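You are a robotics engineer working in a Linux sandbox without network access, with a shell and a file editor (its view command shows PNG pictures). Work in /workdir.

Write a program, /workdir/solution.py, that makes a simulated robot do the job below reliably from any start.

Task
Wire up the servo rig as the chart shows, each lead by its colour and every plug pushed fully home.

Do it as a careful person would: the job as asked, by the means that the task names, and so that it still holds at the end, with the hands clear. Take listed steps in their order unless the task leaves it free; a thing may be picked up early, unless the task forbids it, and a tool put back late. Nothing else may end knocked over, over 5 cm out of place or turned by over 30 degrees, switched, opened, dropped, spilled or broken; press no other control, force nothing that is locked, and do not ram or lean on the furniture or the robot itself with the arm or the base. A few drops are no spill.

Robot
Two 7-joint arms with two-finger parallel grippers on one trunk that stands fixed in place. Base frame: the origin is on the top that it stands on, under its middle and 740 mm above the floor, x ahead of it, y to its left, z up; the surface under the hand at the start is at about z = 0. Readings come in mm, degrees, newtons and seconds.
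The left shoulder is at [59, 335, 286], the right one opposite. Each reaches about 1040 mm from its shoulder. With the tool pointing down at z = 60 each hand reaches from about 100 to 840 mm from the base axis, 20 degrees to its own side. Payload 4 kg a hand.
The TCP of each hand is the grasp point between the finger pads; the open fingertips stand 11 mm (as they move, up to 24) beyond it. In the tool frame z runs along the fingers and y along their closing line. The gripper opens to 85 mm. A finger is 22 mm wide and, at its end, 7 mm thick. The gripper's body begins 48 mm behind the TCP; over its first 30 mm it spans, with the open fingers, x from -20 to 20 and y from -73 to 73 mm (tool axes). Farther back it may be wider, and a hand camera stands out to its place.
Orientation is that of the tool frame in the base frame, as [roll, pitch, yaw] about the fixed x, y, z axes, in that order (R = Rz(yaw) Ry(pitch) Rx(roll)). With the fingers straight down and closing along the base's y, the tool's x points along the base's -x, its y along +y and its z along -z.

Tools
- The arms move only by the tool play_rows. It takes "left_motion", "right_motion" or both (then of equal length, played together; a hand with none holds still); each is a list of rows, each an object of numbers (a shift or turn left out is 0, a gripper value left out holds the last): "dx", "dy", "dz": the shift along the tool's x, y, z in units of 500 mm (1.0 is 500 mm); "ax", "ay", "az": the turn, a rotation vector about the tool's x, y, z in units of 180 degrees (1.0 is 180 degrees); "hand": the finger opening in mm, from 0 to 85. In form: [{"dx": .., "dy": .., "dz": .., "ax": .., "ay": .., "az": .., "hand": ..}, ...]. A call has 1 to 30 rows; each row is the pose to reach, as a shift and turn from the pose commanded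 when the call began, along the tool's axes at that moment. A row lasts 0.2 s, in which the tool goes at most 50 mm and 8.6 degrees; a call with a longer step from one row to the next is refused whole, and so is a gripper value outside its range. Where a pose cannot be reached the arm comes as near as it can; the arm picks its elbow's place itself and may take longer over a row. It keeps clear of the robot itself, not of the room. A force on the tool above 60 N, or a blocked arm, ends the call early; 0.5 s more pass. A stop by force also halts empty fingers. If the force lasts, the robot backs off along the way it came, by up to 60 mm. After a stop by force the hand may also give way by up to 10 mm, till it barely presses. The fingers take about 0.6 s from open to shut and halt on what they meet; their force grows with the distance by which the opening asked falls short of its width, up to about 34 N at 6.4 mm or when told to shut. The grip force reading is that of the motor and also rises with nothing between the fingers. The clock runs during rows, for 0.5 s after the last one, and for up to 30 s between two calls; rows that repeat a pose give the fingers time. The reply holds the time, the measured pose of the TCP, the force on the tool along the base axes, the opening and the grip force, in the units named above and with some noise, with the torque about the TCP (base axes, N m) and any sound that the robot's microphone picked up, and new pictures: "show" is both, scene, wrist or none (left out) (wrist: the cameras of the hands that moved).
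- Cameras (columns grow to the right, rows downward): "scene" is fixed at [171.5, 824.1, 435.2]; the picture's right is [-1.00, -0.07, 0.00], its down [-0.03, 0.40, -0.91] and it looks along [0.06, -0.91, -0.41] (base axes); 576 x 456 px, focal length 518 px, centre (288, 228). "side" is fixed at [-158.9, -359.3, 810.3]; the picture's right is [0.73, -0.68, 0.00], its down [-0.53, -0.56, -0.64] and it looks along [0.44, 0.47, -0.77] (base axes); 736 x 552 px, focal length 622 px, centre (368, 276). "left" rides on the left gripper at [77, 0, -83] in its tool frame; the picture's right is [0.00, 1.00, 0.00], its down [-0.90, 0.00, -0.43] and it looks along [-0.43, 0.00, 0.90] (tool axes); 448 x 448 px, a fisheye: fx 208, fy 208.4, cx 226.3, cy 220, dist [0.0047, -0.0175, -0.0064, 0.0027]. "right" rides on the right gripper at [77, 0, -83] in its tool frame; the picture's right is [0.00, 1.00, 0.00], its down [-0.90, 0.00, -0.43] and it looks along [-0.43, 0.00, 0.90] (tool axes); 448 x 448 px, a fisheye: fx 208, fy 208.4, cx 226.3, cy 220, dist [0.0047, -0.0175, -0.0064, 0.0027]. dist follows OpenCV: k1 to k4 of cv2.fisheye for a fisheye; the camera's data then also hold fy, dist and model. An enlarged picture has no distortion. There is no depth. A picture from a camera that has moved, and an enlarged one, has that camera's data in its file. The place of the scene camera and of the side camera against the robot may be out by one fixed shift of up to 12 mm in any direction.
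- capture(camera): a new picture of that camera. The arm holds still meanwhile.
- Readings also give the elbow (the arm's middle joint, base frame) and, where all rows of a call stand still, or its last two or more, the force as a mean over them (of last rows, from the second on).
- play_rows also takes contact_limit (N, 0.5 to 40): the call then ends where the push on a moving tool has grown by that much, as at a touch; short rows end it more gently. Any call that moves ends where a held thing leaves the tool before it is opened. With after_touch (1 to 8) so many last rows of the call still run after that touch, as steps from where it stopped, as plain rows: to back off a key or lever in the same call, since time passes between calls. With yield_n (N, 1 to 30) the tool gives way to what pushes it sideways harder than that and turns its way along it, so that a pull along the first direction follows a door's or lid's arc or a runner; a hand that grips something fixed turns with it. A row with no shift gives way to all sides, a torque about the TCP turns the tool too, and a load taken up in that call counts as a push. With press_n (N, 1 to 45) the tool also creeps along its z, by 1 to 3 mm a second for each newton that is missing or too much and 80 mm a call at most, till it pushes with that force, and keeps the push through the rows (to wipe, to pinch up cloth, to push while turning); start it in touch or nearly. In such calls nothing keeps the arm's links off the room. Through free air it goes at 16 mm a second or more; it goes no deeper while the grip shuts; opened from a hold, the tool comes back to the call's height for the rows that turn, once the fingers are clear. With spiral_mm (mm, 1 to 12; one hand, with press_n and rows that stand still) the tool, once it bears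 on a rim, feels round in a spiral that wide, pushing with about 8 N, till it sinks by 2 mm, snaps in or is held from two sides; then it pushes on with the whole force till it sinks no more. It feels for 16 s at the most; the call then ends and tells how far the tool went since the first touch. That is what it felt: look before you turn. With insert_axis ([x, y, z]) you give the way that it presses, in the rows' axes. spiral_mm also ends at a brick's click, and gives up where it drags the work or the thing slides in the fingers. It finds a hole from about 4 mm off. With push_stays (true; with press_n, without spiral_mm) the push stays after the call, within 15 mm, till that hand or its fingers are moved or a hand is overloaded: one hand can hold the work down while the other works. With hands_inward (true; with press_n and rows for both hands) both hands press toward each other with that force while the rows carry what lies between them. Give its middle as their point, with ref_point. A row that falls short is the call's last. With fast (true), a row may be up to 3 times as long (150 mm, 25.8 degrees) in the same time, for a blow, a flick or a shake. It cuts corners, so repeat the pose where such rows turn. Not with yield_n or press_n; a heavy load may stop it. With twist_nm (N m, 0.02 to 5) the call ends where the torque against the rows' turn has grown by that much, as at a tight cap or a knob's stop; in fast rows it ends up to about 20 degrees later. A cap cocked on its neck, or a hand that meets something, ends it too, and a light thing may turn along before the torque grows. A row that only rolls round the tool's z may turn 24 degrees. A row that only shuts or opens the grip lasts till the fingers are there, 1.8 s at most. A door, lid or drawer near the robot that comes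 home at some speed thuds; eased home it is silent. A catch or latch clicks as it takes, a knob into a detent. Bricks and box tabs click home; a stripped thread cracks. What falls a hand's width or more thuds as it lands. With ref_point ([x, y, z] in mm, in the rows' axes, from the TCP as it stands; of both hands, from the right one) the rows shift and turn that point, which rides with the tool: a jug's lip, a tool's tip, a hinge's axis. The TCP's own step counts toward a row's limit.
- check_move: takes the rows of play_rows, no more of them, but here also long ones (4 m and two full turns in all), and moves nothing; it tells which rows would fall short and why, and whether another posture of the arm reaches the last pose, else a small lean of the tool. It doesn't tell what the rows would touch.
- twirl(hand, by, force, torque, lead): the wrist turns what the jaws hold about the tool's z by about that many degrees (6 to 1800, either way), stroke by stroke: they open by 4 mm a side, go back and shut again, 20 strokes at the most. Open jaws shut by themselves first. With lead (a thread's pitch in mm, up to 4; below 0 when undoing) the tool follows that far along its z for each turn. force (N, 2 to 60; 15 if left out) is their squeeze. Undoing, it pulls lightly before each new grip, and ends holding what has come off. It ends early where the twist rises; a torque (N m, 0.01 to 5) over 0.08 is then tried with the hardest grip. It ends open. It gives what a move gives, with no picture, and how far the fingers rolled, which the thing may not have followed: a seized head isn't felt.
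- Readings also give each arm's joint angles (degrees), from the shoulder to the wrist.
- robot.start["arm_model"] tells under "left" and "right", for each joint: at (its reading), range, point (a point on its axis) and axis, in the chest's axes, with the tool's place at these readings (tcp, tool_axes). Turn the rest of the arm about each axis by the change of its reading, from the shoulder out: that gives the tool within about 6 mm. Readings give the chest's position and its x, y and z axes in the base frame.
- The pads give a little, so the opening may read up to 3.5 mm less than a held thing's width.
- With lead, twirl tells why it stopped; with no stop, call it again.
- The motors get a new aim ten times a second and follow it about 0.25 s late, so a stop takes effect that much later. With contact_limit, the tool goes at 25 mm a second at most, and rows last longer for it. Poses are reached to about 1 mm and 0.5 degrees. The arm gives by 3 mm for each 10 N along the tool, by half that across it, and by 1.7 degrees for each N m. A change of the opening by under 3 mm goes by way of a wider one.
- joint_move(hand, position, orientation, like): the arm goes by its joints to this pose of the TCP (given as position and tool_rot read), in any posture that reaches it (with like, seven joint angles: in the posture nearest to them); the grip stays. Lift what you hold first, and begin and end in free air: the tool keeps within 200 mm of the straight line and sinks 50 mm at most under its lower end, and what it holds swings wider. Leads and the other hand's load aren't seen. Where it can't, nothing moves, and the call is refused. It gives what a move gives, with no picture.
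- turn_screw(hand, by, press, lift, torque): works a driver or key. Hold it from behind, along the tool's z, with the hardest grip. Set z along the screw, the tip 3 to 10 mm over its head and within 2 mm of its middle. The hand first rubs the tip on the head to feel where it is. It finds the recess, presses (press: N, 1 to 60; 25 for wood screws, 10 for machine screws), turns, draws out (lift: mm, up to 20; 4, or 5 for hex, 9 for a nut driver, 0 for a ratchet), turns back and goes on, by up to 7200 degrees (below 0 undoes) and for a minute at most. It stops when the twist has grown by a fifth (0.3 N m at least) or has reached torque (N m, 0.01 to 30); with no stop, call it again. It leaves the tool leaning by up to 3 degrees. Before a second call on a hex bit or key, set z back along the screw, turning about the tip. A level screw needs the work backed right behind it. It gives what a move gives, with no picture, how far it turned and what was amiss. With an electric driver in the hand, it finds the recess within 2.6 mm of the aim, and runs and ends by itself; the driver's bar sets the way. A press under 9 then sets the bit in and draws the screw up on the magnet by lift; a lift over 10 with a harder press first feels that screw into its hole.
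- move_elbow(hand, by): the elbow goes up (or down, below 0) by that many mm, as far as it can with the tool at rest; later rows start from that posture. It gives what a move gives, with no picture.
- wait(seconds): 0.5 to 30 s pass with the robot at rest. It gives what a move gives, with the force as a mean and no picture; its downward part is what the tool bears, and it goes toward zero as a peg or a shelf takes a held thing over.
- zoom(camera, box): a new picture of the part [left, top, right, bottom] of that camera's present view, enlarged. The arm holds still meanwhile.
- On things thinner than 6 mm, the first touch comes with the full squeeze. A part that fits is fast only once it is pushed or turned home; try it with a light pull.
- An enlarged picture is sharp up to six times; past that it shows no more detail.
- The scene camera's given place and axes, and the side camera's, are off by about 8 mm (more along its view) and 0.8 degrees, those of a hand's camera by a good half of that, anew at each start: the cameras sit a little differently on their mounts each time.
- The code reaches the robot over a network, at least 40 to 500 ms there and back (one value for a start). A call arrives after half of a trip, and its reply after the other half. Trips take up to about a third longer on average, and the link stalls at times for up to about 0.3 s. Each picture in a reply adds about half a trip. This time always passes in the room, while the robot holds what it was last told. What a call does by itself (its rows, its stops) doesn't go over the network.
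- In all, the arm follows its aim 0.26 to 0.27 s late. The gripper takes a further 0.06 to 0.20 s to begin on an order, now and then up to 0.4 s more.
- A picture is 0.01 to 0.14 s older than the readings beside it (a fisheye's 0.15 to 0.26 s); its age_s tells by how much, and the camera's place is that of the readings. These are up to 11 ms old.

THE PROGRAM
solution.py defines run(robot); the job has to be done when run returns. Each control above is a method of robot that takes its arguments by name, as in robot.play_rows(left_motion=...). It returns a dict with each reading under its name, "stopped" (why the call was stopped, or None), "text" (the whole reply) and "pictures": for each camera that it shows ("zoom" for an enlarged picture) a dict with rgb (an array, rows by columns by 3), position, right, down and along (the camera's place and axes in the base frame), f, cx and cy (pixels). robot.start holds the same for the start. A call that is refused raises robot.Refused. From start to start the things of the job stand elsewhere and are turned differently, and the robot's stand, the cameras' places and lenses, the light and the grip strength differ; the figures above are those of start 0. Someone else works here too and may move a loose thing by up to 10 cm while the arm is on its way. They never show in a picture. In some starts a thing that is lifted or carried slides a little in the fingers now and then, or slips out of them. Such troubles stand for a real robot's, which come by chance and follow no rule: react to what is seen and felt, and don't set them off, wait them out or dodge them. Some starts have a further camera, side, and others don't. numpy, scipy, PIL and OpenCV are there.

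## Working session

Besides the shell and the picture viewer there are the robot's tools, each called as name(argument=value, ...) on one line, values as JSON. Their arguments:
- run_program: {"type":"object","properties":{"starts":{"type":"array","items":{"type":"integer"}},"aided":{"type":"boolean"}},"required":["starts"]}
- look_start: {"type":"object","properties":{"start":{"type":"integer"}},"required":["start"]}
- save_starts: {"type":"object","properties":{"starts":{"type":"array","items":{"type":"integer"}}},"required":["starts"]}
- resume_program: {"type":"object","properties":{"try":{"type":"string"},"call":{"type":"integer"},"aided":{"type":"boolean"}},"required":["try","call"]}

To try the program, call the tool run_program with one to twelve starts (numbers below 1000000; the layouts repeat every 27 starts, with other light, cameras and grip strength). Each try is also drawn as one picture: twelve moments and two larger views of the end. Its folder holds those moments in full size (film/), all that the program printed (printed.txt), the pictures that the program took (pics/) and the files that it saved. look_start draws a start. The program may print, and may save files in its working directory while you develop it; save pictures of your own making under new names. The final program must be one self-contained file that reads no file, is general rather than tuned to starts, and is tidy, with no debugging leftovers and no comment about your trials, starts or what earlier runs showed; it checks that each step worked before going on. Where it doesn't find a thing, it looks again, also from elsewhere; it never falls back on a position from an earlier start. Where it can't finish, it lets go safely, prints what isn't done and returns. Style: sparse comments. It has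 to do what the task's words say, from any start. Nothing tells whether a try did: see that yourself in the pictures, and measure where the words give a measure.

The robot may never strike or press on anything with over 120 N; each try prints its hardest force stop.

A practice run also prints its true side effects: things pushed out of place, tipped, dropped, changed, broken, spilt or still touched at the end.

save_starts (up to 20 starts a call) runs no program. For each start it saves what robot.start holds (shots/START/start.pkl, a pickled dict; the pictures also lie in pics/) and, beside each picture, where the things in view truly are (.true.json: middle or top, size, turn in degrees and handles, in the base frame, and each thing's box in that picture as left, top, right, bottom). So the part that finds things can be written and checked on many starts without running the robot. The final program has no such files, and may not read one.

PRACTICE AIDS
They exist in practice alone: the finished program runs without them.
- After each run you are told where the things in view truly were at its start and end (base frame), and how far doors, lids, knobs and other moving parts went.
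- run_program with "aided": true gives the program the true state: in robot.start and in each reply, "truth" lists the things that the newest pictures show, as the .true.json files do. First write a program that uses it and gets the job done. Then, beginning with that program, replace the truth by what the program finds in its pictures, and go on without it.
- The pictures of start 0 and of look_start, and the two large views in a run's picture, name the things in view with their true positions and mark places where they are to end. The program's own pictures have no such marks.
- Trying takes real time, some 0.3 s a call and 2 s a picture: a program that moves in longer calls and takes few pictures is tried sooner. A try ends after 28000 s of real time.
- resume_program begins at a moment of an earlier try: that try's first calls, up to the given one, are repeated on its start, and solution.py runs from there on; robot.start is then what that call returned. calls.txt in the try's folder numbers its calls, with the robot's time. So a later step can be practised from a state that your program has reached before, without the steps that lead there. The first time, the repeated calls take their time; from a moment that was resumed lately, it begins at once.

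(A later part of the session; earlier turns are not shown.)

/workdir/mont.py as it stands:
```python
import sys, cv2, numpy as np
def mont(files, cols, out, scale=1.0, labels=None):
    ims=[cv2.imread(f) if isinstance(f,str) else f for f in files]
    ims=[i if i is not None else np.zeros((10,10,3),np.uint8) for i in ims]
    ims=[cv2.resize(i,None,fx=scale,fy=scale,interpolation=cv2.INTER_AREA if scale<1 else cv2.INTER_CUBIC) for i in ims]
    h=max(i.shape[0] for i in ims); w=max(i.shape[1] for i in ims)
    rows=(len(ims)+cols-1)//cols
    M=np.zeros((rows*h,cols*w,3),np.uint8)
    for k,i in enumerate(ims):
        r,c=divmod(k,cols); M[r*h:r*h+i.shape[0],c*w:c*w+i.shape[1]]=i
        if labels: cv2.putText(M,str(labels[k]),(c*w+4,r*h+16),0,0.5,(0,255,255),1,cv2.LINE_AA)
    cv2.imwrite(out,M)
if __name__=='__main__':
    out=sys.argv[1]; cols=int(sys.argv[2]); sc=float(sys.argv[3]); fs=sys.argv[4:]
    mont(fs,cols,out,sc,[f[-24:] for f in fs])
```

View /workdir/v/a.png

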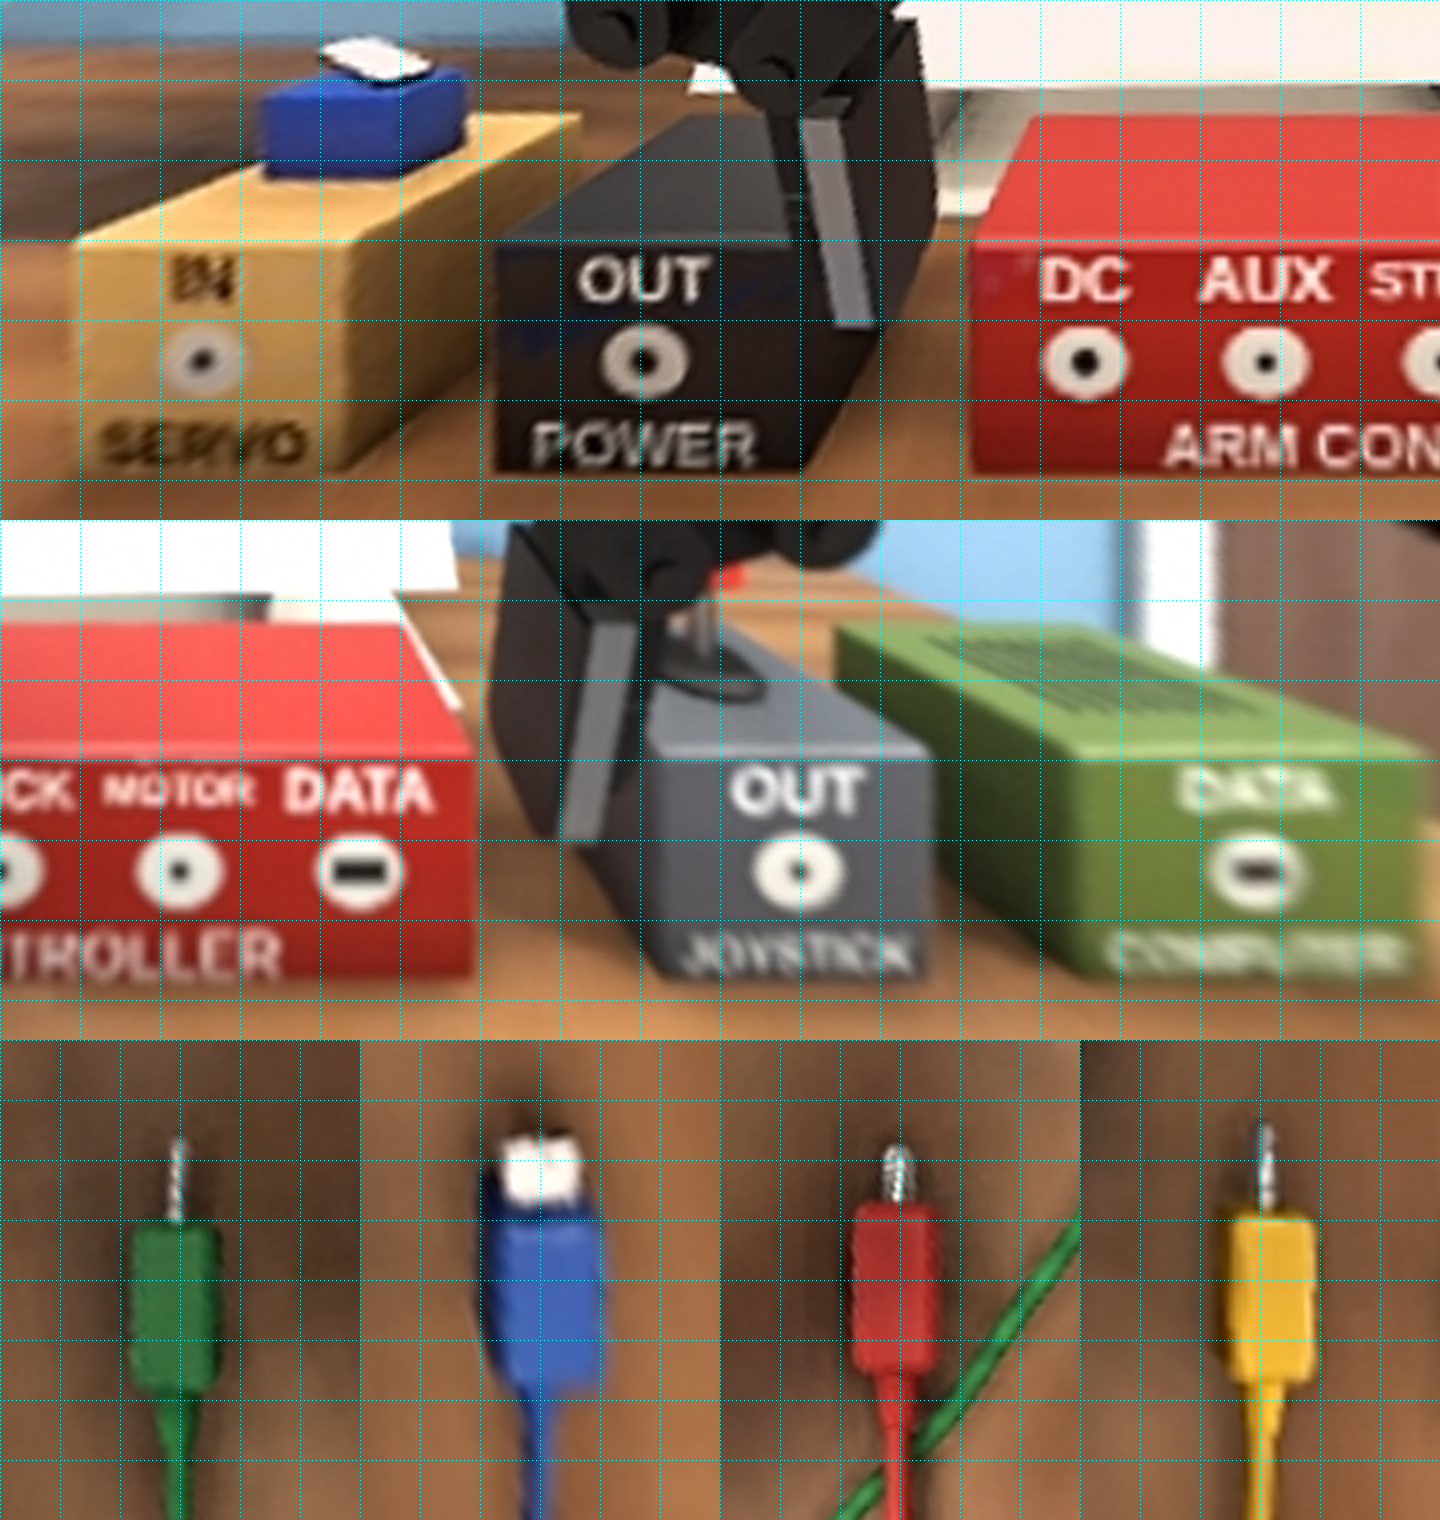

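```bash
cd /workdir; cat > core.py <<'E'
import cv2
import numpy as np
from scipy import ndimage
from scipy.optimize import least_squares
from scipy.spatial.transform import Rotation as Rot

DOWN = np.diag([-1.0, 1.0, -1.0])
UP = np.array([0.0, 0.0, 1.0])
SIDE = {'left': 1, 'right': -1}
SOCKETS = {'SERVO': 310, 'POWER': 200, 'DC': 90, 'AUX': 45, 'STICK': 0, 'MOTOR': -45, 'DATA': -90, 'JOYSTICK': -200, 'COMPUTER': -315}
SOCKET_Z = 30.0
RING = 10.0

def tool(yaw=0.0, lean=0.0):
    return Rot.from_euler('yz', [-lean, yaw], degrees=True).as_matrix() @ DOWN

def heading(yaw):
    return np.array([np.cos(np.radians(yaw)), np.sin(np.radians(yaw)), 0.0])

class View:
    def __init__(self, pic, mount=np.zeros(6)):
        self.pic, self.rgb = pic, pic['rgb']
        u, _, vt = np.linalg.svd(np.stack([pic['right'], pic['down'], pic['along']], 1))
        axes = u @ vt
        self.eye = np.asarray(pic['position'], float) + axes @ mount[:3]
        self.axes = axes @ Rot.from_rotvec(mount[3:6], degrees=True).as_matrix()
        self.fisheye = pic.get('model') == 'fisheye'

    def project(self, points):
        pic = self.pic
        x, y, z = np.moveaxis((np.asarray(points, float) - self.eye) @ self.axes, -1, 0)
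        if self.fisheye:
            r = np.hypot(x, y) + 1e-9
            t = np.arctan2(r, z)
            s = t * np.polyval([*pic['dist'][::-1], 1.0], t * t) / r
        else:
            s = 1 / np.maximum(z, 1e-3)
        return np.stack([pic['cx'] - 0.5 + pic['f'] * x * s, pic['cy'] - 0.5 + pic.get('fy', pic['f']) * y * s], -1)

    def patch(self, origin, across, along, width, height):
        grid = (np.asarray(origin, float) + np.arange(width)[None, :, None] * np.asarray(across, float)
                + np.arange(height)[:, None, None] * np.asarray(along, float))
        uv = self.project(grid).astype(np.float32)
        return cv2.remap(self.rgb, uv[..., 0], uv[..., 1], cv2.INTER_CUBIC)

class Arm:
    def __init__(self, cell, name):
        self.cell, self.robot, self.name, self.side = cell, cell.robot, name, SIDE[name]
        self.mount = np.zeros(6)

    def read(self, what):
        return np.array(self.cell.state[f'{self.name}_{what}'], float)

    @property
    def position(self):
        return self.read('position')

    @property
    def axes(self):
        return Rot.from_euler('xyz', self.read('tool_rot'), degrees=True).as_matrix()

    def play(self, rows, **options):
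        self.cell.state = self.robot.play_rows(**{f'{self.name}_motion': rows}, **options)
        if self.cell.state['stopped']: log('stopped', self.cell.state['stopped'])
        return self.cell.state

    def rows(self, position, axes, hand, step, turn):
        shift = self.axes.T @ (np.asarray(position, float) - self.position)
        spin = Rot.from_matrix(self.axes.T @ axes).as_rotvec(degrees=True)
        n = int(min(28, max(1, np.ceil(np.linalg.norm(shift) / step), np.ceil(np.linalg.norm(spin) / turn))))
        rows = [dict(zip(('dx', 'dy', 'dz', 'ax', 'ay', 'az'), (np.r_[shift / 500, spin / 180] * i / n).tolist()))
                for i in range(1, n + 1)]
        if hand is not None:
            for row in rows:
                row['hand'] = float(hand)
        return rows

    def move(self, position, axes=None, hand=None, step=40.0, turn=8.0, rest=0, **options):
        rows = self.rows(position, self.axes if axes is None else axes, hand, step, turn)
        return self.play(rows + rows[-1:] * rest, **options)

    def grip(self, opening, rest=2):
        return self.play([{'hand': float(opening)}] * rest)

    def wait(self, seconds=0.5):
        self.cell.state = self.robot.wait(seconds=seconds)
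        return self.read('ft_force')

    def look(self):
        pic = self.robot.capture(camera=self.name)['pictures'][self.name]
        self.last = pic
        keep(self, pic)
        return View(pic, self.mount)

    def zoom(self, point, half):
        pic = dict(self.last)
        R = self.axes
        pic.update(position=self.position + R @ CAMERA, right=R[:, 1], down=R @ [-0.903, 0, -0.43], along=R @ [-0.43, 0, 0.903])
        u, v = np.clip(View(pic, self.mount).project(point), half, 448 - half)
        pic = self.robot.zoom(camera=self.name, box=[int(u - half), int(v - half), int(u + half), int(v + half)])['pictures']['zoom']
        keep(self, pic)
        return View(pic, self.mount)
CAMERA = np.array([77.0, 0, -83])

class Cell:
    def __init__(self, robot):
        self.robot, self.state = robot, robot.start
        self.arms = {name: Arm(self, name) for name in SIDE}

def refine_ring(view, centre):
    grey = view.rgb.min(2).astype(np.float32)
    angle = np.linspace(0, 2 * np.pi, 48, endpoint=False)
    radii = np.arange(7, 14.01, 0.1)
    spokes = np.stack([0 * angle, np.cos(angle), np.sin(angle)], 1)
    basis = np.stack([1 + 0 * angle, np.cos(angle), np.sin(angle), np.cos(2 * angle), np.sin(2 * angle)], 1)
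    for _ in range(3):
        uv = view.project(centre + spokes[:, None] * radii[None, :, None])
        if uv.min() < 1 or uv.max() > 446:
            return None
        profile = ndimage.map_coordinates(grey, [uv[..., 1], uv[..., 0]], order=1)
        edge = radii[ndimage.gaussian_filter1d(profile, 5, axis=1, order=1).argmin(1)]
        weight = np.ones(len(angle))
        for _ in range(4):
            fit = np.linalg.lstsq(basis * weight[:, None], edge * weight, rcond=None)[0]
            miss = edge - basis @ fit
            weight = 1 / np.sqrt(1 + (miss / 0.3) ** 2)
        centre = centre + [0, fit[1], fit[2]]
    return centre if np.sqrt(np.mean(miss ** 2)) < 0.45 and abs(fit[0] - RING) < 1.5 else None

def find_rings(view, front, middle):
    span, rise = 420, 30
    grey = view.patch([front, middle + span, SOCKET_Z + rise], [0, -1, 0], [0, 0, -1], 2 * span, 2 * rise).min(2)
    r = np.hypot(*np.mgrid[-13:14, -13:14])
    ring = cv2.GaussianBlur(((r < RING) & (r > 2.5)).astype(np.float32), (0, 0), 1.0)
    score = cv2.matchTemplate(grey.astype(np.float32), ring, cv2.TM_CCOEFF_NORMED)
    peaks = np.argwhere((score == ndimage.maximum_filter(score, 15)) & (score > 0.55))
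    found = [refine_ring(view, np.array([front, middle + span - j - 13, SOCKET_Z + rise - i - 13], float)) for i, j in peaks]
    return np.array([c for c in found if c is not None]).reshape(-1, 3)

def find_controller(views):
    best = None
    for view in views:
        r, g, b = np.moveaxis(view.patch([700, 450, 58], [0, -2, 0], [-2, 0, 0], 450, 200).astype(np.float32), -1, 0)
        mask = ((r > 1.9 * g) & (r > 1.9 * b) & (g < 1.35 * b + 8) & (r > 40)).astype(np.uint8)
        n, _, stats, centres = cv2.connectedComponentsWithStats(cv2.morphologyEx(mask, cv2.MORPH_OPEN, np.ones((7, 7), np.uint8)))
        if n > 1:
            k = 1 + np.argmax(stats[1:, 4])
            if best is None or stats[k, 4] > best[0]:
                best = stats[k, 4], 700 - 2 * centres[k, 1] - 35, 450 - 2 * centres[k, 0]
    return best[1:]

def calibrate(arm, front, middle):
    nominal = np.array(list(SOCKETS.values()), float)
    seen = []
    for back, across, z, yaw, lean in [(90, 0, 160, 0, 25), (90, -40, 110, -35, 15), (100, 60, 110, 90, 0), (60, 200, 150, 0, 20)]:
        arm.move([front - back, middle + arm.side * across, z], tool(arm.side * yaw, lean), hand=85, rest=2)
        view = arm.look()
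        rings = find_rings(view, front, middle)
        if len(rings):
            seen.append((view.pic, view.project(rings), np.abs(nominal + middle - rings[:, 1:2]).argmin(1)))
    def places(x):
        return np.stack([front + x[6] + 0 * nominal, middle + x[7] + nominal, SOCKET_Z + 0 * nominal], 1)
    def misfit(x):
        return np.concatenate([(View(pic, x[:6]).project(places(x)[ids]) - uv).ravel() for pic, uv, ids in seen] + [x[:3] / 50, x[3:6] / 5])
    fit = least_squares(misfit, np.zeros(8), loss='soft_l1', f_scale=0.2)
    arm.mount = fit.x[:6]
    arm.sockets = dict(zip(SOCKETS, places(fit.x)))
    log(arm.name, 'mount', fit.x.round(2), 'rms', np.sqrt(np.mean(fit.fun ** 2)).round(3), [len(s[2]) for s in seen], arm.sockets['STICK'])
E
cat > dbg.py <<'E'
import pickle
np.set_printoptions(precision=2, suppress=True, linewidth=200)
_n = [0]
def log(*a):
    with open('log.txt', 'a') as f: print(*a, file=f)
def keep(arm, pic):
    _n[0] += 1
    st = {k: v for k, v in arm.cell.state.items() if k != 'pictures'}
    pickle.dump(dict(pic=pic, mount=arm.mount, arm=arm.name, state=st), open(f'k{_n[0]:03d}.pkl', 'wb'))
    log(f'[k{_n[0]:03d}]', arm.name, 'fisheye' if 'model' in pic else 'zoom')
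def truth(robot):
    r = robot.capture(camera='scene')
    return [t for t in r['truth'] if 'plug' in t['name']]
E
cat core.py dbg.py > solution.py; cat >> solution.py <<'E'
def park(a):
    like = [-30, 10, -10, 100, 0, 70, 130]
    a.cell.state = a.robot.joint_move(hand=a.name, position=[330, a.side*480, 300], orientation=[180, 0, 180+a.side*60], like=like)
    log('park', a.position, a.read('joint angles'), a.cell.state['stopped'])
def st(a, tag):
    s = a.cell.state
    log(tag, a.position, a.read('tool_rot'), 'F', a.read('ft_force'), 'T', a.read('ft_torque'), a.read('opening'), a.read('grip_force'), {k: v for k, v in s.items() if not k.startswith(('left', 'right', 'chest')) and k not in ('text', 'pictures', 'truth')})
def run(robot):
    cell = Cell(robot); L, R = cell.arms['left'], cell.arms['right']
    front, middle = find_controller([View(robot.start['pictures'][h]) for h in SIDE])
    park(R); park(L)
    calibrate(R, front, middle); R.move([330, -300, 300], tool(-30)); park(R)
    calibrate(L, front, middle)
    a = L
    a.move([300, 100, 60], tool(0), hand=14)
    for i in range(4):
        a.move([300, 100, 40], tool(0), rest=1); st(a, 'settle')
    a.move([300, 100, 15], step=1.0, contact_limit=3); st(a, 'table14'); a.wait(); st(a, 'w')
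    a.move([300, 100, 40], hand=30, rest=2)
    a.move([300, 100, 15], step=1.0, contact_limit=3); st(a, 'table30'); a.wait(); st(a, 'w')
    a.move([300, 100, 100])
    for name, k, sock in [('green plug', 1, 'MOTOR'), ('red plug', 1, 'DC')]:
        T = [t for t in robot.start['truth'] if t['name'] == name][k]
        yaw = T['yaw'] + 90; d = heading(yaw)
        c = np.array(T['centre']) + d * (T['size'][2] / 2 - (T['size'][2] - 36) - 16)
        pin = T['size'][2] - 36
        a.move([c[0], c[1], 100], tool(yaw), hand=30)
        a.move([c[0], c[1], 45], tool(yaw), rest=1)
        a.look()
        a.move([c[0], c[1], 25], tool(yaw), step=5, contact_limit=8); st(a, 'down')
        a.grip(0); st(a, 'grip')
        gz = a.position[2] - 7
        a.zoom(c + d * 8, 45)
        a.move([c[0], c[1], 110], tool(yaw), step=20); st(a, 'up')
        s = a.sockets[sock]
        a.move([s[0] - 90, s[1], 110], tool(0), step=25)
        tgt = np.array([s[0] - 16 - pin - 5, s[1], s[2] + gz])
        a.move(tgt - [10, 0, 0], tool(0), step=20); st(a, 'pre')
        a.move(tgt, tool(0), rest=1); st(a, 'pre')
        a.move(tgt, tool(0), rest=1); st(a, 'pre')
        a.look(); a.zoom(s - [20, 0, 0], 45)
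        robot.zoom(camera='scene', box=[110, 230, 230, 330])
        for i in range(pin + 12):
            a.play([{'dx': -1 / 500}] * 3); st(a, f'in{i}')
            if a.read('ft_force')[0] < -25: break
        log(a.cell.state['text'])
        a.zoom(s - [20, 0, 0], 45)
        a.grip(28); st(a, 'open')
        a.move(a.position + [-5, 0, 40], rest=1); a.look()
        a.move(a.position + [-30, 0, 60])
E
```

```text
(no output)
```

run_program(starts=[0], aided=true)

```text
start 0: the program crashed; ended at 72 s after 45 calls; force stops 0; side effects: rig green b is still touched; picture: runs/005_start0/film.png
truly, at the start (base frame, mm): red lead middle [257.0, -244.0, 3.0]; red plug middle [176.0, -120.0, 7.0], turned 20.0 degrees; red plug middle [216.0, -101.0, 7.0], turned 23.0 degrees; yellow lead middle [196.0, 208.0, 3.0]; yellow plug middle [186.0, 57.0, 7.0], turned -175.0 degrees; yellow plug middle [230.0, 61.0, 7.0], turned -175.0 degrees; green lead middle [248.0, -156.0, 4.0]; green plug middle [273.0, 24.0, 7.0], turned -17.0 degrees; green plug middle [315.0, 11.0, 7.0], turned -10.0 degrees; blue lead middle [329.0, 331.0, 3.0]; blue plug middle [273.0, 193.0, 7.0], turned 166.0 degrees; blue plug middle [316.0, 183.0, 7.0], turned 166.0 degrees; wiring chart middle [580.0, 98.0, 161.0], turned -88.0 degrees; purple t-shirt middle [567.0, 550.0, 345.0]
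truly, at the end (base frame, mm): red lead middle [257.0, -244.0, 3.0]; red plug middle [175.0, -120.0, 7.0], turned 20.0 degrees; red plug middle [216.0, -101.0, 7.0], turned 23.0 degrees; yellow lead middle [196.0, 208.0, 3.0]; yellow plug middle [186.0, 57.0, 7.0], turned -175.0 degrees; yellow plug middle [230.0, 61.0, 7.0], turned -175.0 degrees; green lead middle [251.0, -135.0, 8.0]; green plug middle [273.0, 24.0, 7.0], turned -17.0 degrees; green plug middle [365.0, -6.0, 31.0], turned -90.0 degrees; blue lead middle [329.0, 331.0, 3.0]; blue plug middle [273.0, 193.0, 7.0], turned 166.0 degrees; blue plug middle [316.0, 183.0, 7.0], turned 166.0 degrees; wiring chart middle [580.0, 98.0, 161.0], turned -88.0 degrees; light switch rocker middle [684.0, -450.0, 403.0], turned to 7.0 degrees (shut -7.0, open 7.0)
truly, parts that move: light switch rocker turns from -7 (shut) to 7 (open) degrees: 7 at the start, 7 to 7 on the way, 7 at the end
Traceback (most recent call last):
  File "solution.py", line 224, in run
    for i in range(pin + 12):
             ~~~~~^^^^^^^^^^
TypeError: 'float' object cannot be interpreted as an integer
```

```bash
cd /workdir; d=$(ls -d runs/* | tail -1); cut -c1-220 $d/log.txt | sed "s/'stopped': None, //"
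```

```text
park [ 329.9 -480.4  300.2] [-33.6   1.6  -4.3 106.3   0.1  72.3 149. ] None
park [329.8 480.4 300.2] [-42.2   1.7 -13.  106.2   0.2  72.1 148.9] None
[k001] right fisheye
[k002] right fisheye
[k003] right fisheye
[k004] right fisheye
right mount [ 0.05 -0.4  -0.73  0.31 -0.28  0.41  0.28 -2.75] rms 0.213 [8, 6, 5, 6] [395.57  40.31  30.  ]
park [ 329.9 -480.7  300. ] [-53.9   2.4 -25.4 105.8   1.1  72.2 148.3] None
[k005] left fisheye
[k006] left fisheye
[k007] left fisheye
[k008] left fisheye
left mount [ -1.01  -4.07 -10.37   0.29  -0.09   0.32  -0.52  -3.99] rms 0.122 [7, 5, 5, 6] [394.77  39.07  30.  ]
settle [299.9  99.9  40.6] [-179.9    0.   179.7] F [-0.8  0.5 -0.1] T [0.04 0.01 0.  ] 13.7 0.1 {'clock': 41.7}
settle [301.1 100.1  40.5] [-179.9    0.  -179.8] F [ 0.3  0.2 -0.3] T [ 0.   -0.01  0.  ] 13.7 0.1 {'clock': 42.6}
settle [300.  100.3  39.7] [-179.9    0.  -179.8] F [-0.2  0.7  0.2] T [ 0.   -0.01 -0.01] 13.7 0.2 {'clock': 43.6}
settle [300.1 100.2  39.7] [-179.9    0.   179.7] F [-0.5 -0.6 -0.2] T [ 0.02  0.   -0.01] 13.7 0.1 {'clock': 44.6}
stopped stopped in row 18 (left hand): the force on the tool changed by as much as was asked; the commanded pose now lies on the row's line, as far along as the tool got
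table14 [299.4  99.9  24.4] [180.    0.  179.7] F [0.1 0.4 0.4] T [ 0.02  0.01 -0.01] 13.7 0.0 {'stopped': "stopped in row 18 (left hand): the force on the tool changed by as much as was asked; the commanded pose now lie
w [299.5  99.9  24.4] [-179.9    0.   179.7] F [-0.6 -0.2  1. ] T [ 0.   -0.05 -0.04] 13.7 0.1 {'clock': 49.8}
stopped stopped in row 19 (left hand): the force on the tool changed by as much as was asked; the commanded pose now lies on the row's line, as far along as the tool got
table30 [300.2  99.8  23.4] [180.    0.  179.7] F [ 0.1 -1.1  1.3] T [-0.02 -0.02  0.  ] 29.9 0.1 {'stopped': "stopped in row 19 (left hand): the force on the tool changed by as much as was asked; the commanded pose now 
w [300.2  99.8  23.4] [180.    0.  179.7] F [ 0.   0.1 -0.2] T [0.02 0.01 0.  ] 29.9 0.1 {'clock': 56.5}
[k009] left fisheye
down [314.4   4.8  23.7] [-179.9    0.   -99.8] F [-0.7 -0.9 -0.4] T [ 0.    0.02 -0.01] 29.9 0.0 {'clock': 63.1}
grip [314.1   4.8  24.3] [-180.     0.   -99.8] F [-1.8 -0.4  2. ] T [0.01 0.07 0.02] 14.1 33.6 {'clock': 64.3}
[k010] left zoom
up [313.6   6.3 110.5] [-179.9    0.   -99.8] F [-0.1  0.  -0.9] T [ 0.02  0.01 -0.02] 14.1 33.8 {'clock': 66.0}
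pre [348.3  -6.   46.7] [-179.9    0.   179.9] F [ 0.  -0.4  0. ] T [0.01 0.03 0.02] 14.1 34.0 {'clock': 70.1}
pre [358.5  -6.1  46.7] [-179.9    0.   179.9] F [-0.1 -0.8 -0.3] T [0.01 0.01 0.04] 14.1 34.3 {'clock': 71.1}
pre [358.5  -6.1  48. ] [-179.9    0.   179.9] F [-0.9  0.  -0.4] T [ 0.01 -0.01  0.02] 14.1 33.6 {'clock': 72.1}
[k011] left fisheye
[k012] left zoom
```

```bash
cd /workdir; cat > kv.py <<'E'
import sys,pickle,glob,cv2
from mont import mont
d=sys.argv[1]; d=d if '/' in d else sorted(glob.glob(f'runs/*{d}*'))[-1]
ims=[];lab=[]
for k in sys.argv[4:]:
    if k.endswith('png'): ims.append(cv2.imread(d+'/'+k))
    else: ims.append(pickle.load(open(f'{d}/k{int(k):03d}.pkl','rb'))['pic']['rgb'][::-1,::-1,::-1].copy())
    lab.append(k)
mont(ims,int(sys.argv[2]),'v/a.png',float(sys.argv[3]),lab)
E
ls runs/005_start0/pics | tail -3; python3 kv.py 005_start0 3 1 9 10 11 12 pics/$(ls runs/005_start0/pics | tail -1); tail -4 runs/005_start0/calls.txt
```

```text
054_zoom.png
055_zoom.json
055_zoom.png
42 72.1 s play_rows
43 72.2 s capture
44 72.2 s zoom
45 72.3 s zoom
```

View /workdir/v/a.png

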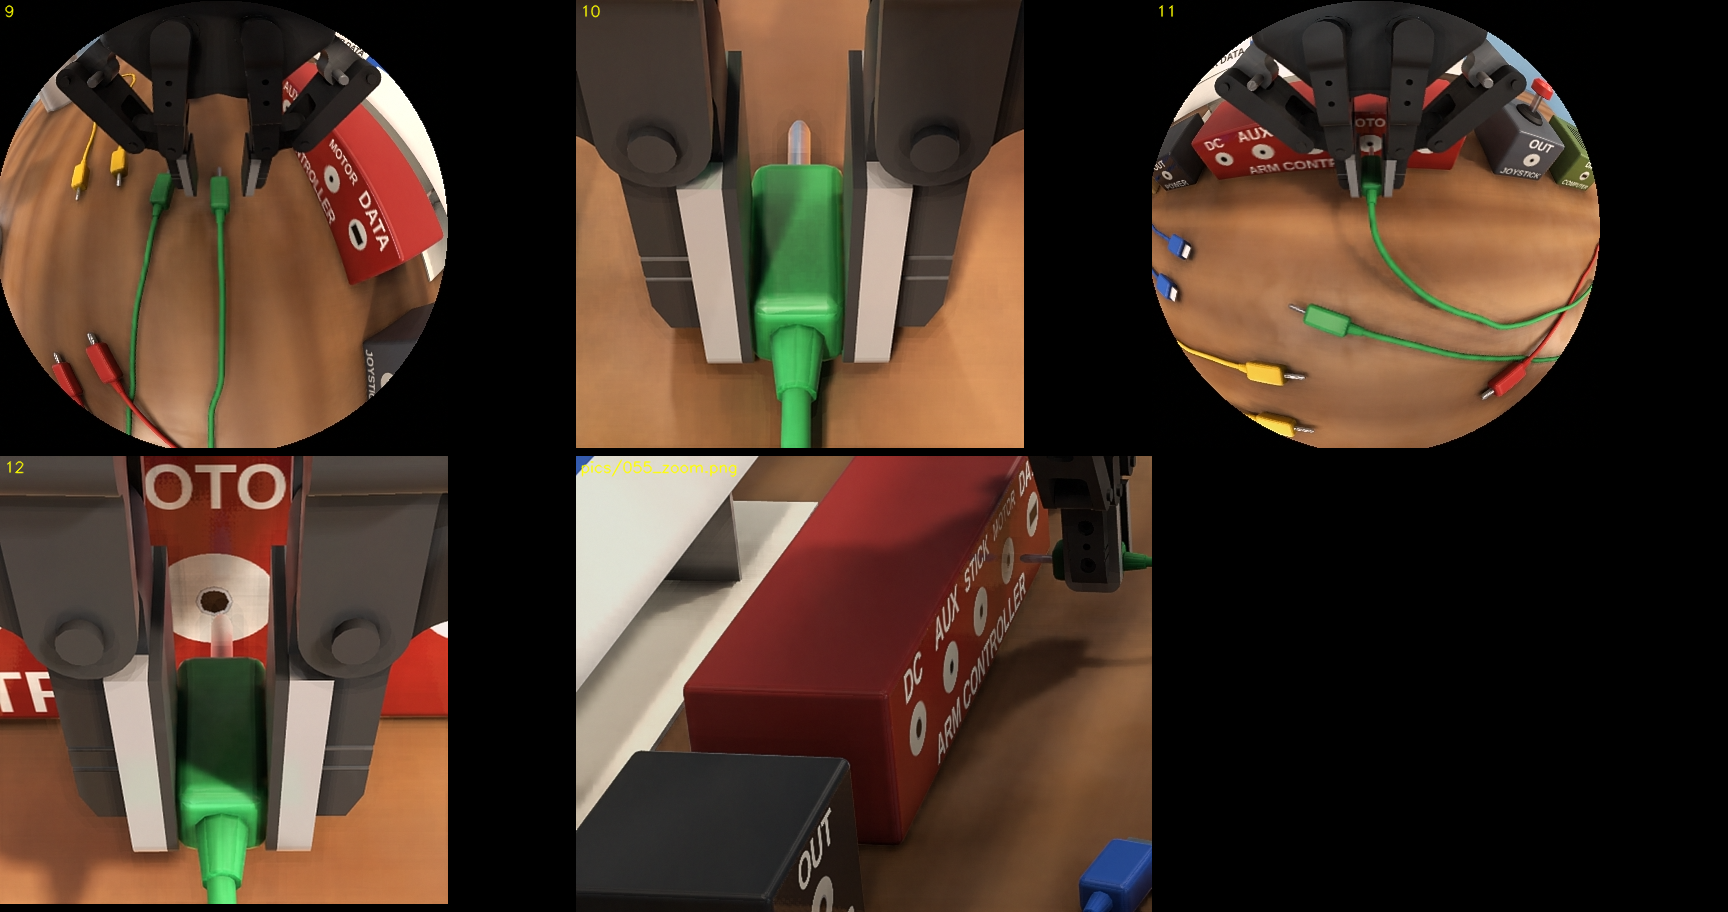

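```bash
cd /workdir; cat >> dbg.py <<'E'
def st(a, tag):
    s = a.cell.state
    log(tag, a.position, a.read('tool_rot'), 'F', a.read('ft_force'), 'T', a.read('ft_torque'), a.read('opening'), a.read('grip_force'), {k: v for k, v in s.items() if not k.startswith(('left', 'right', 'chest')) and k not in ('text', 'pictures', 'truth', 'stopped', 'clock')} or '')
E
cat core.py dbg.py > solution.py; cat >> solution.py <<'E'
def run(robot):
    cell = Cell(robot); a = cell.arms['left']; a.mount = np.array([-1.01, -4.07, -10.37, 0.29, -0.09, 0.32])
    a.look()
    a.move([360, -5.2, 47.3], tool(0), rest=2); st(a, 'pre')
    s = np.array([395, -5, 30.])
    a.zoom(s - [20, 0, 0], 45)
    for i in range(28):
        a.play([{'dx': -1 / 500}] * 4); st(a, f'in{i}')
        if a.read('ft_force')[0] < -30: break
    log(a.cell.state['text'])
    a.zoom(s - [20, 0, 0], 45)
    robot.zoom(camera='scene', box=[130, 220, 230, 320])
    log([t for t in truth(robot) if 'green' in t['name']])
    for i in range(14):
        a.play([{'dx': 1 / 500}] * 4); st(a, f'out{i}')
    a.move(a.position + [25, 0, 0], step=1.5, contact_limit=25); st(a, 'push'); log(a.cell.state['text'])
    a.grip(28); st(a, 'open')
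    a.move(a.position + [-5, 0, 40], rest=1); a.look()
    a.zoom(s - [10, 0, 0], 45)
    a.move(a.position + [-30, 0, 60])
E
```

```text
(no output)
```

resume_program(try="005_start0", call=42, aided=true)

```text
start 0: the program ran to its end; ended at 138 s after 54 calls; force stops 0; side effects: none; picture: runs/006_start0/film.png
truly, at the start (base frame, mm): red lead middle [257.0, -244.0, 3.0]; red plug middle [176.0, -120.0, 7.0], turned 20.0 degrees; red plug middle [216.0, -101.0, 7.0], turned 23.0 degrees; yellow lead middle [196.0, 208.0, 3.0]; yellow plug middle [186.0, 57.0, 7.0], turned -175.0 degrees; yellow plug middle [230.0, 61.0, 7.0], turned -175.0 degrees; green lead middle [248.0, -156.0, 4.0]; green plug middle [273.0, 24.0, 7.0], turned -17.0 degrees; green plug middle [315.0, 11.0, 7.0], turned -10.0 degrees; blue lead middle [329.0, 331.0, 3.0]; blue plug middle [273.0, 193.0, 7.0], turned 166.0 degrees; blue plug middle [316.0, 183.0, 7.0], turned 166.0 degrees; wiring chart middle [580.0, 98.0, 161.0], turned -88.0 degrees; purple t-shirt middle [567.0, 550.0, 345.0]
truly, at the end (base frame, mm): red lead middle [257.0, -244.0, 3.0]; red plug middle [175.0, -120.0, 7.0], turned 19.0 degrees; red plug middle [216.0, -101.0, 7.0], turned 23.0 degrees; yellow lead middle [196.0, 208.0, 3.0]; yellow plug middle [186.0, 57.0, 7.0], turned -175.0 degrees; yellow plug middle [230.0, 61.0, 7.0], turned -175.0 degrees; green lead middle [258.0, -134.0, 7.0]; green plug middle [273.0, 24.0, 7.0], turned -17.0 degrees; green plug middle [383.0, -5.0, 30.0], turned -90.0 degrees; blue lead middle [329.0, 331.0, 3.0]; blue plug middle [273.0, 193.0, 7.0], turned 166.0 degrees; blue plug middle [316.0, 183.0, 7.0], turned 166.0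 degrees; wiring chart middle [580.0, 98.0, 161.0], turned -88.0 degrees; light switch rocker middle [684.0, -450.0, 403.0], turned to 7.0 degrees (shut -7.0, open 7.0)
truly, parts that move: light switch rocker turns from -7 (shut) to 7 (open) degrees: 7 at the start, 7 to 7 on the way, 7 at the end
```

```bash
cd /workdir; d=$(ls -d runs/* | tail -1); cut -c1-250 $d/log.txt | grep -v "^right\|^chest\|^left_"; ls $d/pics
```

```text
[k001] left fisheye
pre [359.9  -5.8  47.8] [ 179.9   -0.1 -179.9] F [ 0.2 -0.3 -1.1] T [ 0.06  0.01 -0.01] 13.6 33.7 
[k002] left zoom
in0 [361.   -5.7  47.5] [ 179.9   -0.1 -179.9] F [ 0.2 -0.8 -0.3] T [-0.02 -0.01  0.  ] 13.6 33.9 
in1 [361.8  -5.6  47.6] [ 179.9   -0.1 -179.9] F [ 0.3  0.1 -0.1] T [-0.03  0.    0.01] 13.6 34.0 
in2 [362.9  -5.5  47.5] [ 179.9   -0.1 -179.9] F [-0.1 -0.4 -0.3] T [-0.03 -0.02  0.05] 13.6 33.5 
in3 [364.   -5.5  47.2] [ 179.9   -0.1 -179.9] F [0.  0.6 0. ] T [-0.01 -0.01  0.02] 13.6 34.1 
in4 [365.   -5.3  47.3] [ 179.9   -0.1 -179.9] F [ 0.5 -1.  -0.2] T [ 0.01 -0.03 -0.01] 13.6 34.0 
in5 [365.9  -5.   47.1] [ 179.9   -0.1 -179.8] F [-1.3  0.3  0. ] T [0.03 0.   0.07] 13.6 33.9 
in6 [366.2  -5.2  47.3] [ 179.8   -0.3 -179.8] F [-2.6  2.2 -1.8] T [0.04 0.08 0.07] 13.6 34.3 
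in7 [367.4  -5.1  47.2] [ 179.9   -0.3 -179.9] F [-2.3  1.8 -1.8] T [0.01 0.09 0.04] 13.6 33.9 
in8 [368.   -5.   47.3] [ 179.8   -0.4 -179.8] F [-3.8  2.7 -1.2] T [0.05 0.1  0.09] 13.6 34.7 
in9 [368.3  -4.9  47.3] [ 179.9   -0.4 -179.9] F [-4.2  1.3 -1.9] T [0.03 0.1  0.03] 13.6 33.9 
in10 [370.5  -4.8  47.4] [ 180.    -0.3 -179.9] F [-2.   0.7 -2.5] T [ 0.01  0.13 -0.02] 13.6 33.8 
in11 [371.   -4.7  47.4] [ 179.9   -0.4 -179.9] F [-3.7  0.  -2.6] T [-0.02  0.15  0.01] 13.6 34.1 
in12 [371.2  -5.   47.4] [ 179.9   -0.3 -179.9] F [-4.1  1.4  0.4] T [0.03 0.11 0.06] 13.6 33.6 
in13 [371.7  -5.   47.5] [ 179.9   -0.4 -179.9] F [-6.   1.7 -0.3] T [0.04 0.08 0.03] 13.6 34.2 
in14 [372.   -5.   47.3] [ 179.8   -0.4 -179.8] F [-5.6  3.4  1.3] T [0.03 0.08 0.14] 13.6 33.8 
in15 [372.5  -4.9  47.2] [-179.9   -0.3 -179.9] F [-7.6  3.1  1.8] T [0.03 0.06 0.11] 13.6 34.1 
in16 [372.7  -4.8  47.2] [-179.8   -0.3 -180. ] F [-7.6  0.3  1.3] T [-0.01  0.09  0.07] 13.6 33.8 
in17 [373.1  -4.9  47.2] [-179.9   -0.3 -179.9] F [-10.3   3.5   2. ] T [0.06 0.09 0.1 ] 13.6 33.9 
in18 [373.6  -4.8  47.2] [-180.    -0.4 -179.9] F [-10.1   2.6   1.8] T [0.05 0.14 0.08] 13.6 34.0 
in19 [375.7  -5.   47.3] [-179.9   -0.3 -179.9] F [-8.6  2.9  1.6] T [0.04 0.09 0.09] 13.6 34.0 
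in20 [377.   -5.   47.3] [-179.9   -0.3 -179.9] F [-8.1  3.4  1.7] T [0.03 0.12 0.09] 13.6 33.8 {'heard': 'snap'}
in21 [377.7  -5.1  47.2] [-179.9   -0.4 -179.9] F [-9.1  2.3  0.6] T [0.03 0.15 0.05] 13.6 33.9 
in22 [377.8  -5.   47.2] [ 180.    -0.5 -179.9] F [-10.2   3.    0.1] T [0.06 0.18 0.04] 13.6 34.4 
in23 [377.8  -5.   47.2] [-180.    -0.6  180. ] F [-10.5   2.9   0. ] T [0.06 0.2  0.07] 13.6 33.6 
in24 [377.8  -5.   47.3] [-180.    -0.6  180. ] F [-12.9   3.3   0.5] T [0.06 0.18 0.05] 13.6 33.8 
in25 [377.8  -5.   47.3] [-180.    -0.7  179.9] F [-15.1   2.6   0.5] T [0.05 0.15 0.09] 13.6 33.9 
in26 [377.8  -5.   47.3] [-180.    -0.7  179.9] F [-16.7   3.3   3.1] T [0.08 0.15 0.12] 13.6 33.6 
in27 [377.9  -5.   47.3] [-180.    -0.7  179.9] F [-18.5   3.    3.5] T [0.03 0.15 0.11] 13.6 33.5 
clock: 112.0
left joints allow a turn about the tool's z of: [100.0, -360.0]
[k003] left zoom
[{'name': 'green plug', 'centre': [273.0, 24.0, 7.0], 'size': [14.0, 14.0, 51.0], 'yaw': -17.0, 'tilt': 90, 'foot_top_z': [0.0, 14.0]}, {'name': 'green plug', 'centre': [384.0, -5.0, 30.0], 'size': [14.0, 14.0, 51.0], 'yaw': -90.0, 'tilt': 90, 'foot_
out0 [377.9  -5.   47.3] [-180.    -0.7  179.9] F [-18.2   4.6   3.6] T [0.04 0.17 0.11] 13.6 34.7 
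out1 [377.8  -5.   47.2] [-180.    -0.6  179.9] F [-14.7   3.4   2.9] T [0.07 0.16 0.1 ] 13.6 33.3 
out2 [377.8  -5.   47.2] [-180.    -0.6  180. ] F [-13.8   3.7   3.2] T [0.1  0.14 0.06] 13.6 34.2 
out3 [377.8  -5.   47.2] [-180.    -0.6  180. ] F [-12.    3.1   0.2] T [0.05 0.17 0.04] 13.6 33.8 
out4 [377.8  -5.   47.2] [-180.    -0.5  180. ] F [-10.1   2.9   0.1] T [0.03 0.17 0.04] 13.6 34.3 
out5 [377.8  -5.   47.2] [-179.9   -0.5 -179.9] F [-8.8  2.8 -0.1] T [0.07 0.17 0.02] 13.6 33.2 
out6 [377.8  -5.1  47.1] [-179.9   -0.4 -179.9] F [-6.1  1.7 -1. ] T [0.04 0.15 0.02] 13.6 34.0 
out7 [377.8  -5.1  47.1] [-179.9   -0.3 -179.9] F [-5.8  2.5 -0.8] T [0.09 0.18 0.02] 13.6 33.7 
out8 [377.7  -5.1  47.1] [-179.9   -0.3 -179.8] F [-3.9  2.5 -1.8] T [0.05 0.14 0.01] 13.6 33.8 
out9 [377.7  -5.1  47. ] [-179.9   -0.2 -179.8] F [-1.8  2.  -2.5] T [0.01 0.12 0.03] 13.6 33.5 
out10 [377.6  -5.1  47. ] [-179.9    0.  -179.8] F [ 0.8  2.4 -2.5] T [0.02 0.11 0.06] 13.6 33.9 
out11 [377.6  -5.   46.9] [-179.8    0.1 -179.8] F [ 3.5 -0.4 -4.8] T [ 0.04  0.09 -0.02] 13.6 33.9 
out12 [377.5  -5.   46.9] [-179.7    0.2 -179.8] F [ 4.8  0.1 -4. ] T [-0.01  0.09 -0.01] 13.6 33.9 
out13 [377.4  -5.   46.9] [-179.7    0.3 -179.7] F [ 6.3  0.  -3.9] T [0.02 0.03 0.02] 13.6 33.8 
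stopped stopped in row 14 (left hand): the force on the tool changed by as much as was asked; the commanded pose now lies on the row's line, as far along as the tool got
push [377.9  -5.   47.2] [179.7  -0.6 179.7] F [-0.1  1.9 -1.2] T [0.01 0.05 0.05] 13.6 33.6 {'stopped in row 14 (left hand)': "the force on the tool changed by as much as was asked; the commanded pose now lies on the row's line, as far along as the 
clock: 134.9
left joints allow a turn about the tool's z of: [100.0, -360.0]
stopped in row 14 (left hand): the force on the tool changed by as much as was asked; the commanded pose now lies on the row's line, as far along as the tool got
open [378.   -5.4  47.5] [-179.8   -0.1 -179.8] F [-0.3  0.3 -0.2] T [-0.04  0.03 -0.01] 28.1 0.1 
[k004] left fisheye
[k005] left zoom
054_left.json
054_left.png
056_zoom.json
056_zoom.png
092_zoom.json
092_zoom.png
093_zoom.json
093_zoom.png
094_scene.json
094_scene.png
115_left.json
115_left.png
116_zoom.json
116_zoom.png
```

```bash
cd /workdir; cat core.py dbg.py > solution.py; cat >> solution.py <<'E'
def run(robot):
    cell = Cell(robot); a = cell.arms['left']; a.mount = np.array([-1.01, -4.07, -10.37, 0.29, -0.09, 0.32])
    a.look()
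    s = np.array([395, -5, 30.])
    def extra(): return [l for l in a.cell.state['text'].split('\n') if not l.startswith(('left', 'right', 'chest'))]
    for dy, dz in [(1, 0), (0, 1), (0, -1), (1.5, 0), (0, 1.6), (2.3, 0)]:
        for i in range(2): a.move([360, -5 + dy, 47.2 + dz], tool(0), rest=1)
        st(a, f'pre {dy} {dz}')
        a.move(a.position + [14, 0, 0], step=0.7, contact_limit=7); st(a, ' push')
        a.move([358, *a.position[1:]], step=5)
    for dy, dz in [(2.5, -1.5), (-1.5, 3)]:
        for i in range(2): a.move([361, -5 + dy, 47.2 + dz], tool(0), rest=1)
        st(a, f'pre {dy} {dz}')
        a.play([{}] * 5, press_n=20, spiral_mm=5, insert_axis=[-1, 0, 0]); st(a, ' spiral'); log(extra())
        log([(t['centre'], t['yaw'], t['tilt']) for t in truth(robot) if 'green' in t['name']])
        a.zoom(s - [20, 0, 0], 45)
        a.move([345, *a.position[1:]], step=2); st(a, ' out'); log(extra())
        log([(t['centre'], t['yaw'], t['tilt']) for t in truth(robot) if 'green' in t['name']])
E
```

```text
(no output)
```

resume_program(try="005_start0", call=42, aided=true)

```text
start 0: the program ran to its end; ended at 144 s after 39 calls; force stops 0; side effects: rig green b is still touched; picture: runs/007_start0/film.png
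truly, at the start (base frame, mm): red lead middle [257.0, -244.0, 3.0]; red plug middle [176.0, -120.0, 7.0], turned 20.0 degrees; red plug middle [216.0, -101.0, 7.0], turned 23.0 degrees; yellow lead middle [196.0, 208.0, 3.0]; yellow plug middle [186.0, 57.0, 7.0], turned -175.0 degrees; yellow plug middle [230.0, 61.0, 7.0], turned -175.0 degrees; green lead middle [248.0, -156.0, 4.0]; green plug middle [273.0, 24.0, 7.0], turned -17.0 degrees; green plug middle [315.0, 11.0, 7.0], turned -10.0 degrees; blue lead middle [329.0, 331.0, 3.0]; blue plug middle [273.0, 193.0, 7.0], turned 166.0 degrees; blue plug middle [316.0, 183.0, 7.0], turned 166.0 degrees; wiring chart middle [580.0, 98.0, 161.0], turned -88.0 degrees; purple t-shirt middle [567.0, 550.0, 345.0]
truly, at the end (base frame, mm): red lead middle [257.0, -244.0, 3.0]; red plug middle [175.0, -120.0, 7.0], turned 20.0 degrees; red plug middle [216.0, -101.0, 7.0], turned 24.0 degrees; yellow lead middle [196.0, 208.0, 3.0]; yellow plug middle [186.0, 57.0, 7.0], turned -175.0 degrees; yellow plug middle [230.0, 61.0, 7.0], turned -175.0 degrees; green lead middle [249.0, -135.0, 8.0]; green plug middle [273.0, 24.0, 7.0], turned -17.0 degrees; green plug middle [351.0, -5.0, 31.0], turned -90.0 degrees; blue lead middle [329.0, 331.0, 3.0]; blue plug middle [273.0, 193.0, 7.0], turned 166.0 degrees; blue plug middle [316.0, 183.0, 7.0], turned 166.0 degrees; wiring chart middle [580.0, 98.0, 161.0], turned -88.0 degrees; light switch rocker middle [684.0, -450.0, 403.0], turned to 7.0 degrees (shut -7.0, open 7.0)
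truly, parts that move: light switch rocker turns from -7 (shut) to 7 (open) degrees: 7 at the start, 7 to 7 on the way, 7 at the end
```

```bash
cd /workdir; d=$(ls -d runs/* | tail -1); grep -v "^stopped" $d/log.txt | sed "s/{'stopped in row \([0-9]*\).*/STOP \1/" | cut -c1-400
```

```text
[k001] left fisheye
pre 1 0 [359.7  -3.5  47.5] [ 179.9   -0.1 -179.9] F [-0.4  0.   0. ] T [-0.04  0.    0.02] 13.6 33.9 
 push [371.4  -4.7  47.2] [-179.4   -0.3  179.9] F [-4.5 -1.4  0.9] T [-0.05  0.05 -0.05] 13.6 33.8 
pre 0 1 [359.7  -5.   48.4] [-180.     0.1  179.8] F [-1.   0.   0.5] T [ 0.   -0.03  0.02] 13.6 33.9 
 push [371.4  -4.9  47.1] [179.9  -0.3 179.9] F [-4.7  2.9 -0.1] T [0.04 0.12 0.04] 13.6 33.8 
pre 0 -1 [359.7  -4.8  46. ] [ 179.9   -0.1 -180. ] F [ 0.1 -0.6  0. ] T [ 0.01 -0.03  0.02] 13.6 34.1 
 push [371.6  -4.9  47.2] [ 179.9   -0.2 -180. ] F [-4.8  0.7  3.7] T [ 0.03 -0.04  0.03] 13.6 33.6 
pre 1.5 0 [359.9  -3.7  47.5] [ 180.     0.2 -179.8] F [0.4 0.  0.7] T [ 0.01  0.01 -0.02] 13.6 33.2 
 push [371.2  -4.7  47.2] [-179.9   -0.2 -180. ] F [-3.8 -2.1 -1.5] T [-0.04  0.08 -0.07] 13.6 34.0 
pre 0 1.6 [360.1  -5.4  48.6] [-180.    -0.3  179.7] F [ 0.2 -0.6  0. ] T [-0.01  0.01 -0.03] 13.6 34.3 
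 push [371.6  -4.9  47.6] [179.9  -0.8 179.7] F [-5.6  1.9 -3.1] T [0.07 0.17 0.05] 13.6 33.5 
pre 2.3 0 [360.3  -3.4  47.4] [-180.     0.2  179.7] F [-1.  -0.1 -0.3] T [-0.03  0.02  0.01] 13.6 34.1 
 push [371.5  -4.6  47.3] [-179.8    0.   179.7] F [-5.7 -2.7  1.1] T [ 0.    0.02 -0.08] 13.6 33.7 
pre 2.5 -1.5 [361.6  -2.8  45.9] [-179.9    0.3  179.9] F [ 0.1 -0.5 -0.2] T [ 0.02 -0.02  0.04] 13.6 33.8 
 spiral [378.   -5.1  48. ] [ 179.3   -2.3 -179.9] F [-1.4 -0.1  0. ] T [ 0.01 -0.09  0.01] 13.6 34.2 {'the left tool went since the first touch': [6.4, -0.4, 1.0], 'heard': 'snap', 'stopped in row 5 (left hand)': 'it sank and bears again, or is held from two sides; the commanded pose is now the measured one'}
['clock: 127.8', 'the left tool went since the first touch: [6.4, -0.4, 1.0]', 'heard: snap', 'stopped in row 5 (left hand): it sank and bears again, or is held from two sides; the commanded pose is now the measured one']
[([273.0, 24.0, 7.0], -17.0, 90), ([383.0, -5.0, 31.0], -90.0, 88)]
[k002] left zoom
 out [345.1  -5.4  47.9] [ 179.3   -2.4 -179.9] F [-0.4  0.9 -0.3] T [0.04 0.   0.03] 13.6 34.3 {'heard': 'pop'}
['clock: 131.9', 'heard: pop']
[([273.0, 24.0, 7.0], -17.0, 90), ([350.0, -5.0, 31.0], -90.0, 88)]
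pre -1.5 3 [361.5  -6.3  50.2] [ 179.7   -0.1 -179.8] F [-0.2  0.1  0.2] T [-0.02  0.    0.04] 13.6 33.4 
 spiral [378.   -4.8  48.2] [179.8  -2.5 179.9] F [-1.4  0.6  0.2] T [-0.02 -0.09  0.01] 13.6 33.9 {'the left tool went since the first touch': [14.0, 2.2, -1.4], 'heard': 'snap', 'stopped in row 5 (left hand)': 'it sank and bears again, or is held from two sides; the commanded pose is now the measured one'}
['clock: 139.4', 'the left tool went since the first touch: [14.0, 2.2, -1.4]', 'heard: snap', 'stopped in row 5 (left hand): it sank and bears again, or is held from two sides; the commanded pose is now the measured one']
[([273.0, 24.0, 7.0], -17.0, 90), ([383.0, -5.0, 31.0], -90.0, 88)]
[k003] left zoom
 out [345.5  -5.   48.5] [179.8  -2.6 179.9] F [-0.2 -0.1  0. ] T [-0.03  0.01  0.01] 13.6 33.5 {'heard': 'pop'}
['clock: 143.5', 'heard: pop']
[([273.0, 24.0, 7.0], -17.0, 90), ([351.0, -5.0, 31.0], -90.0, 88)]
```

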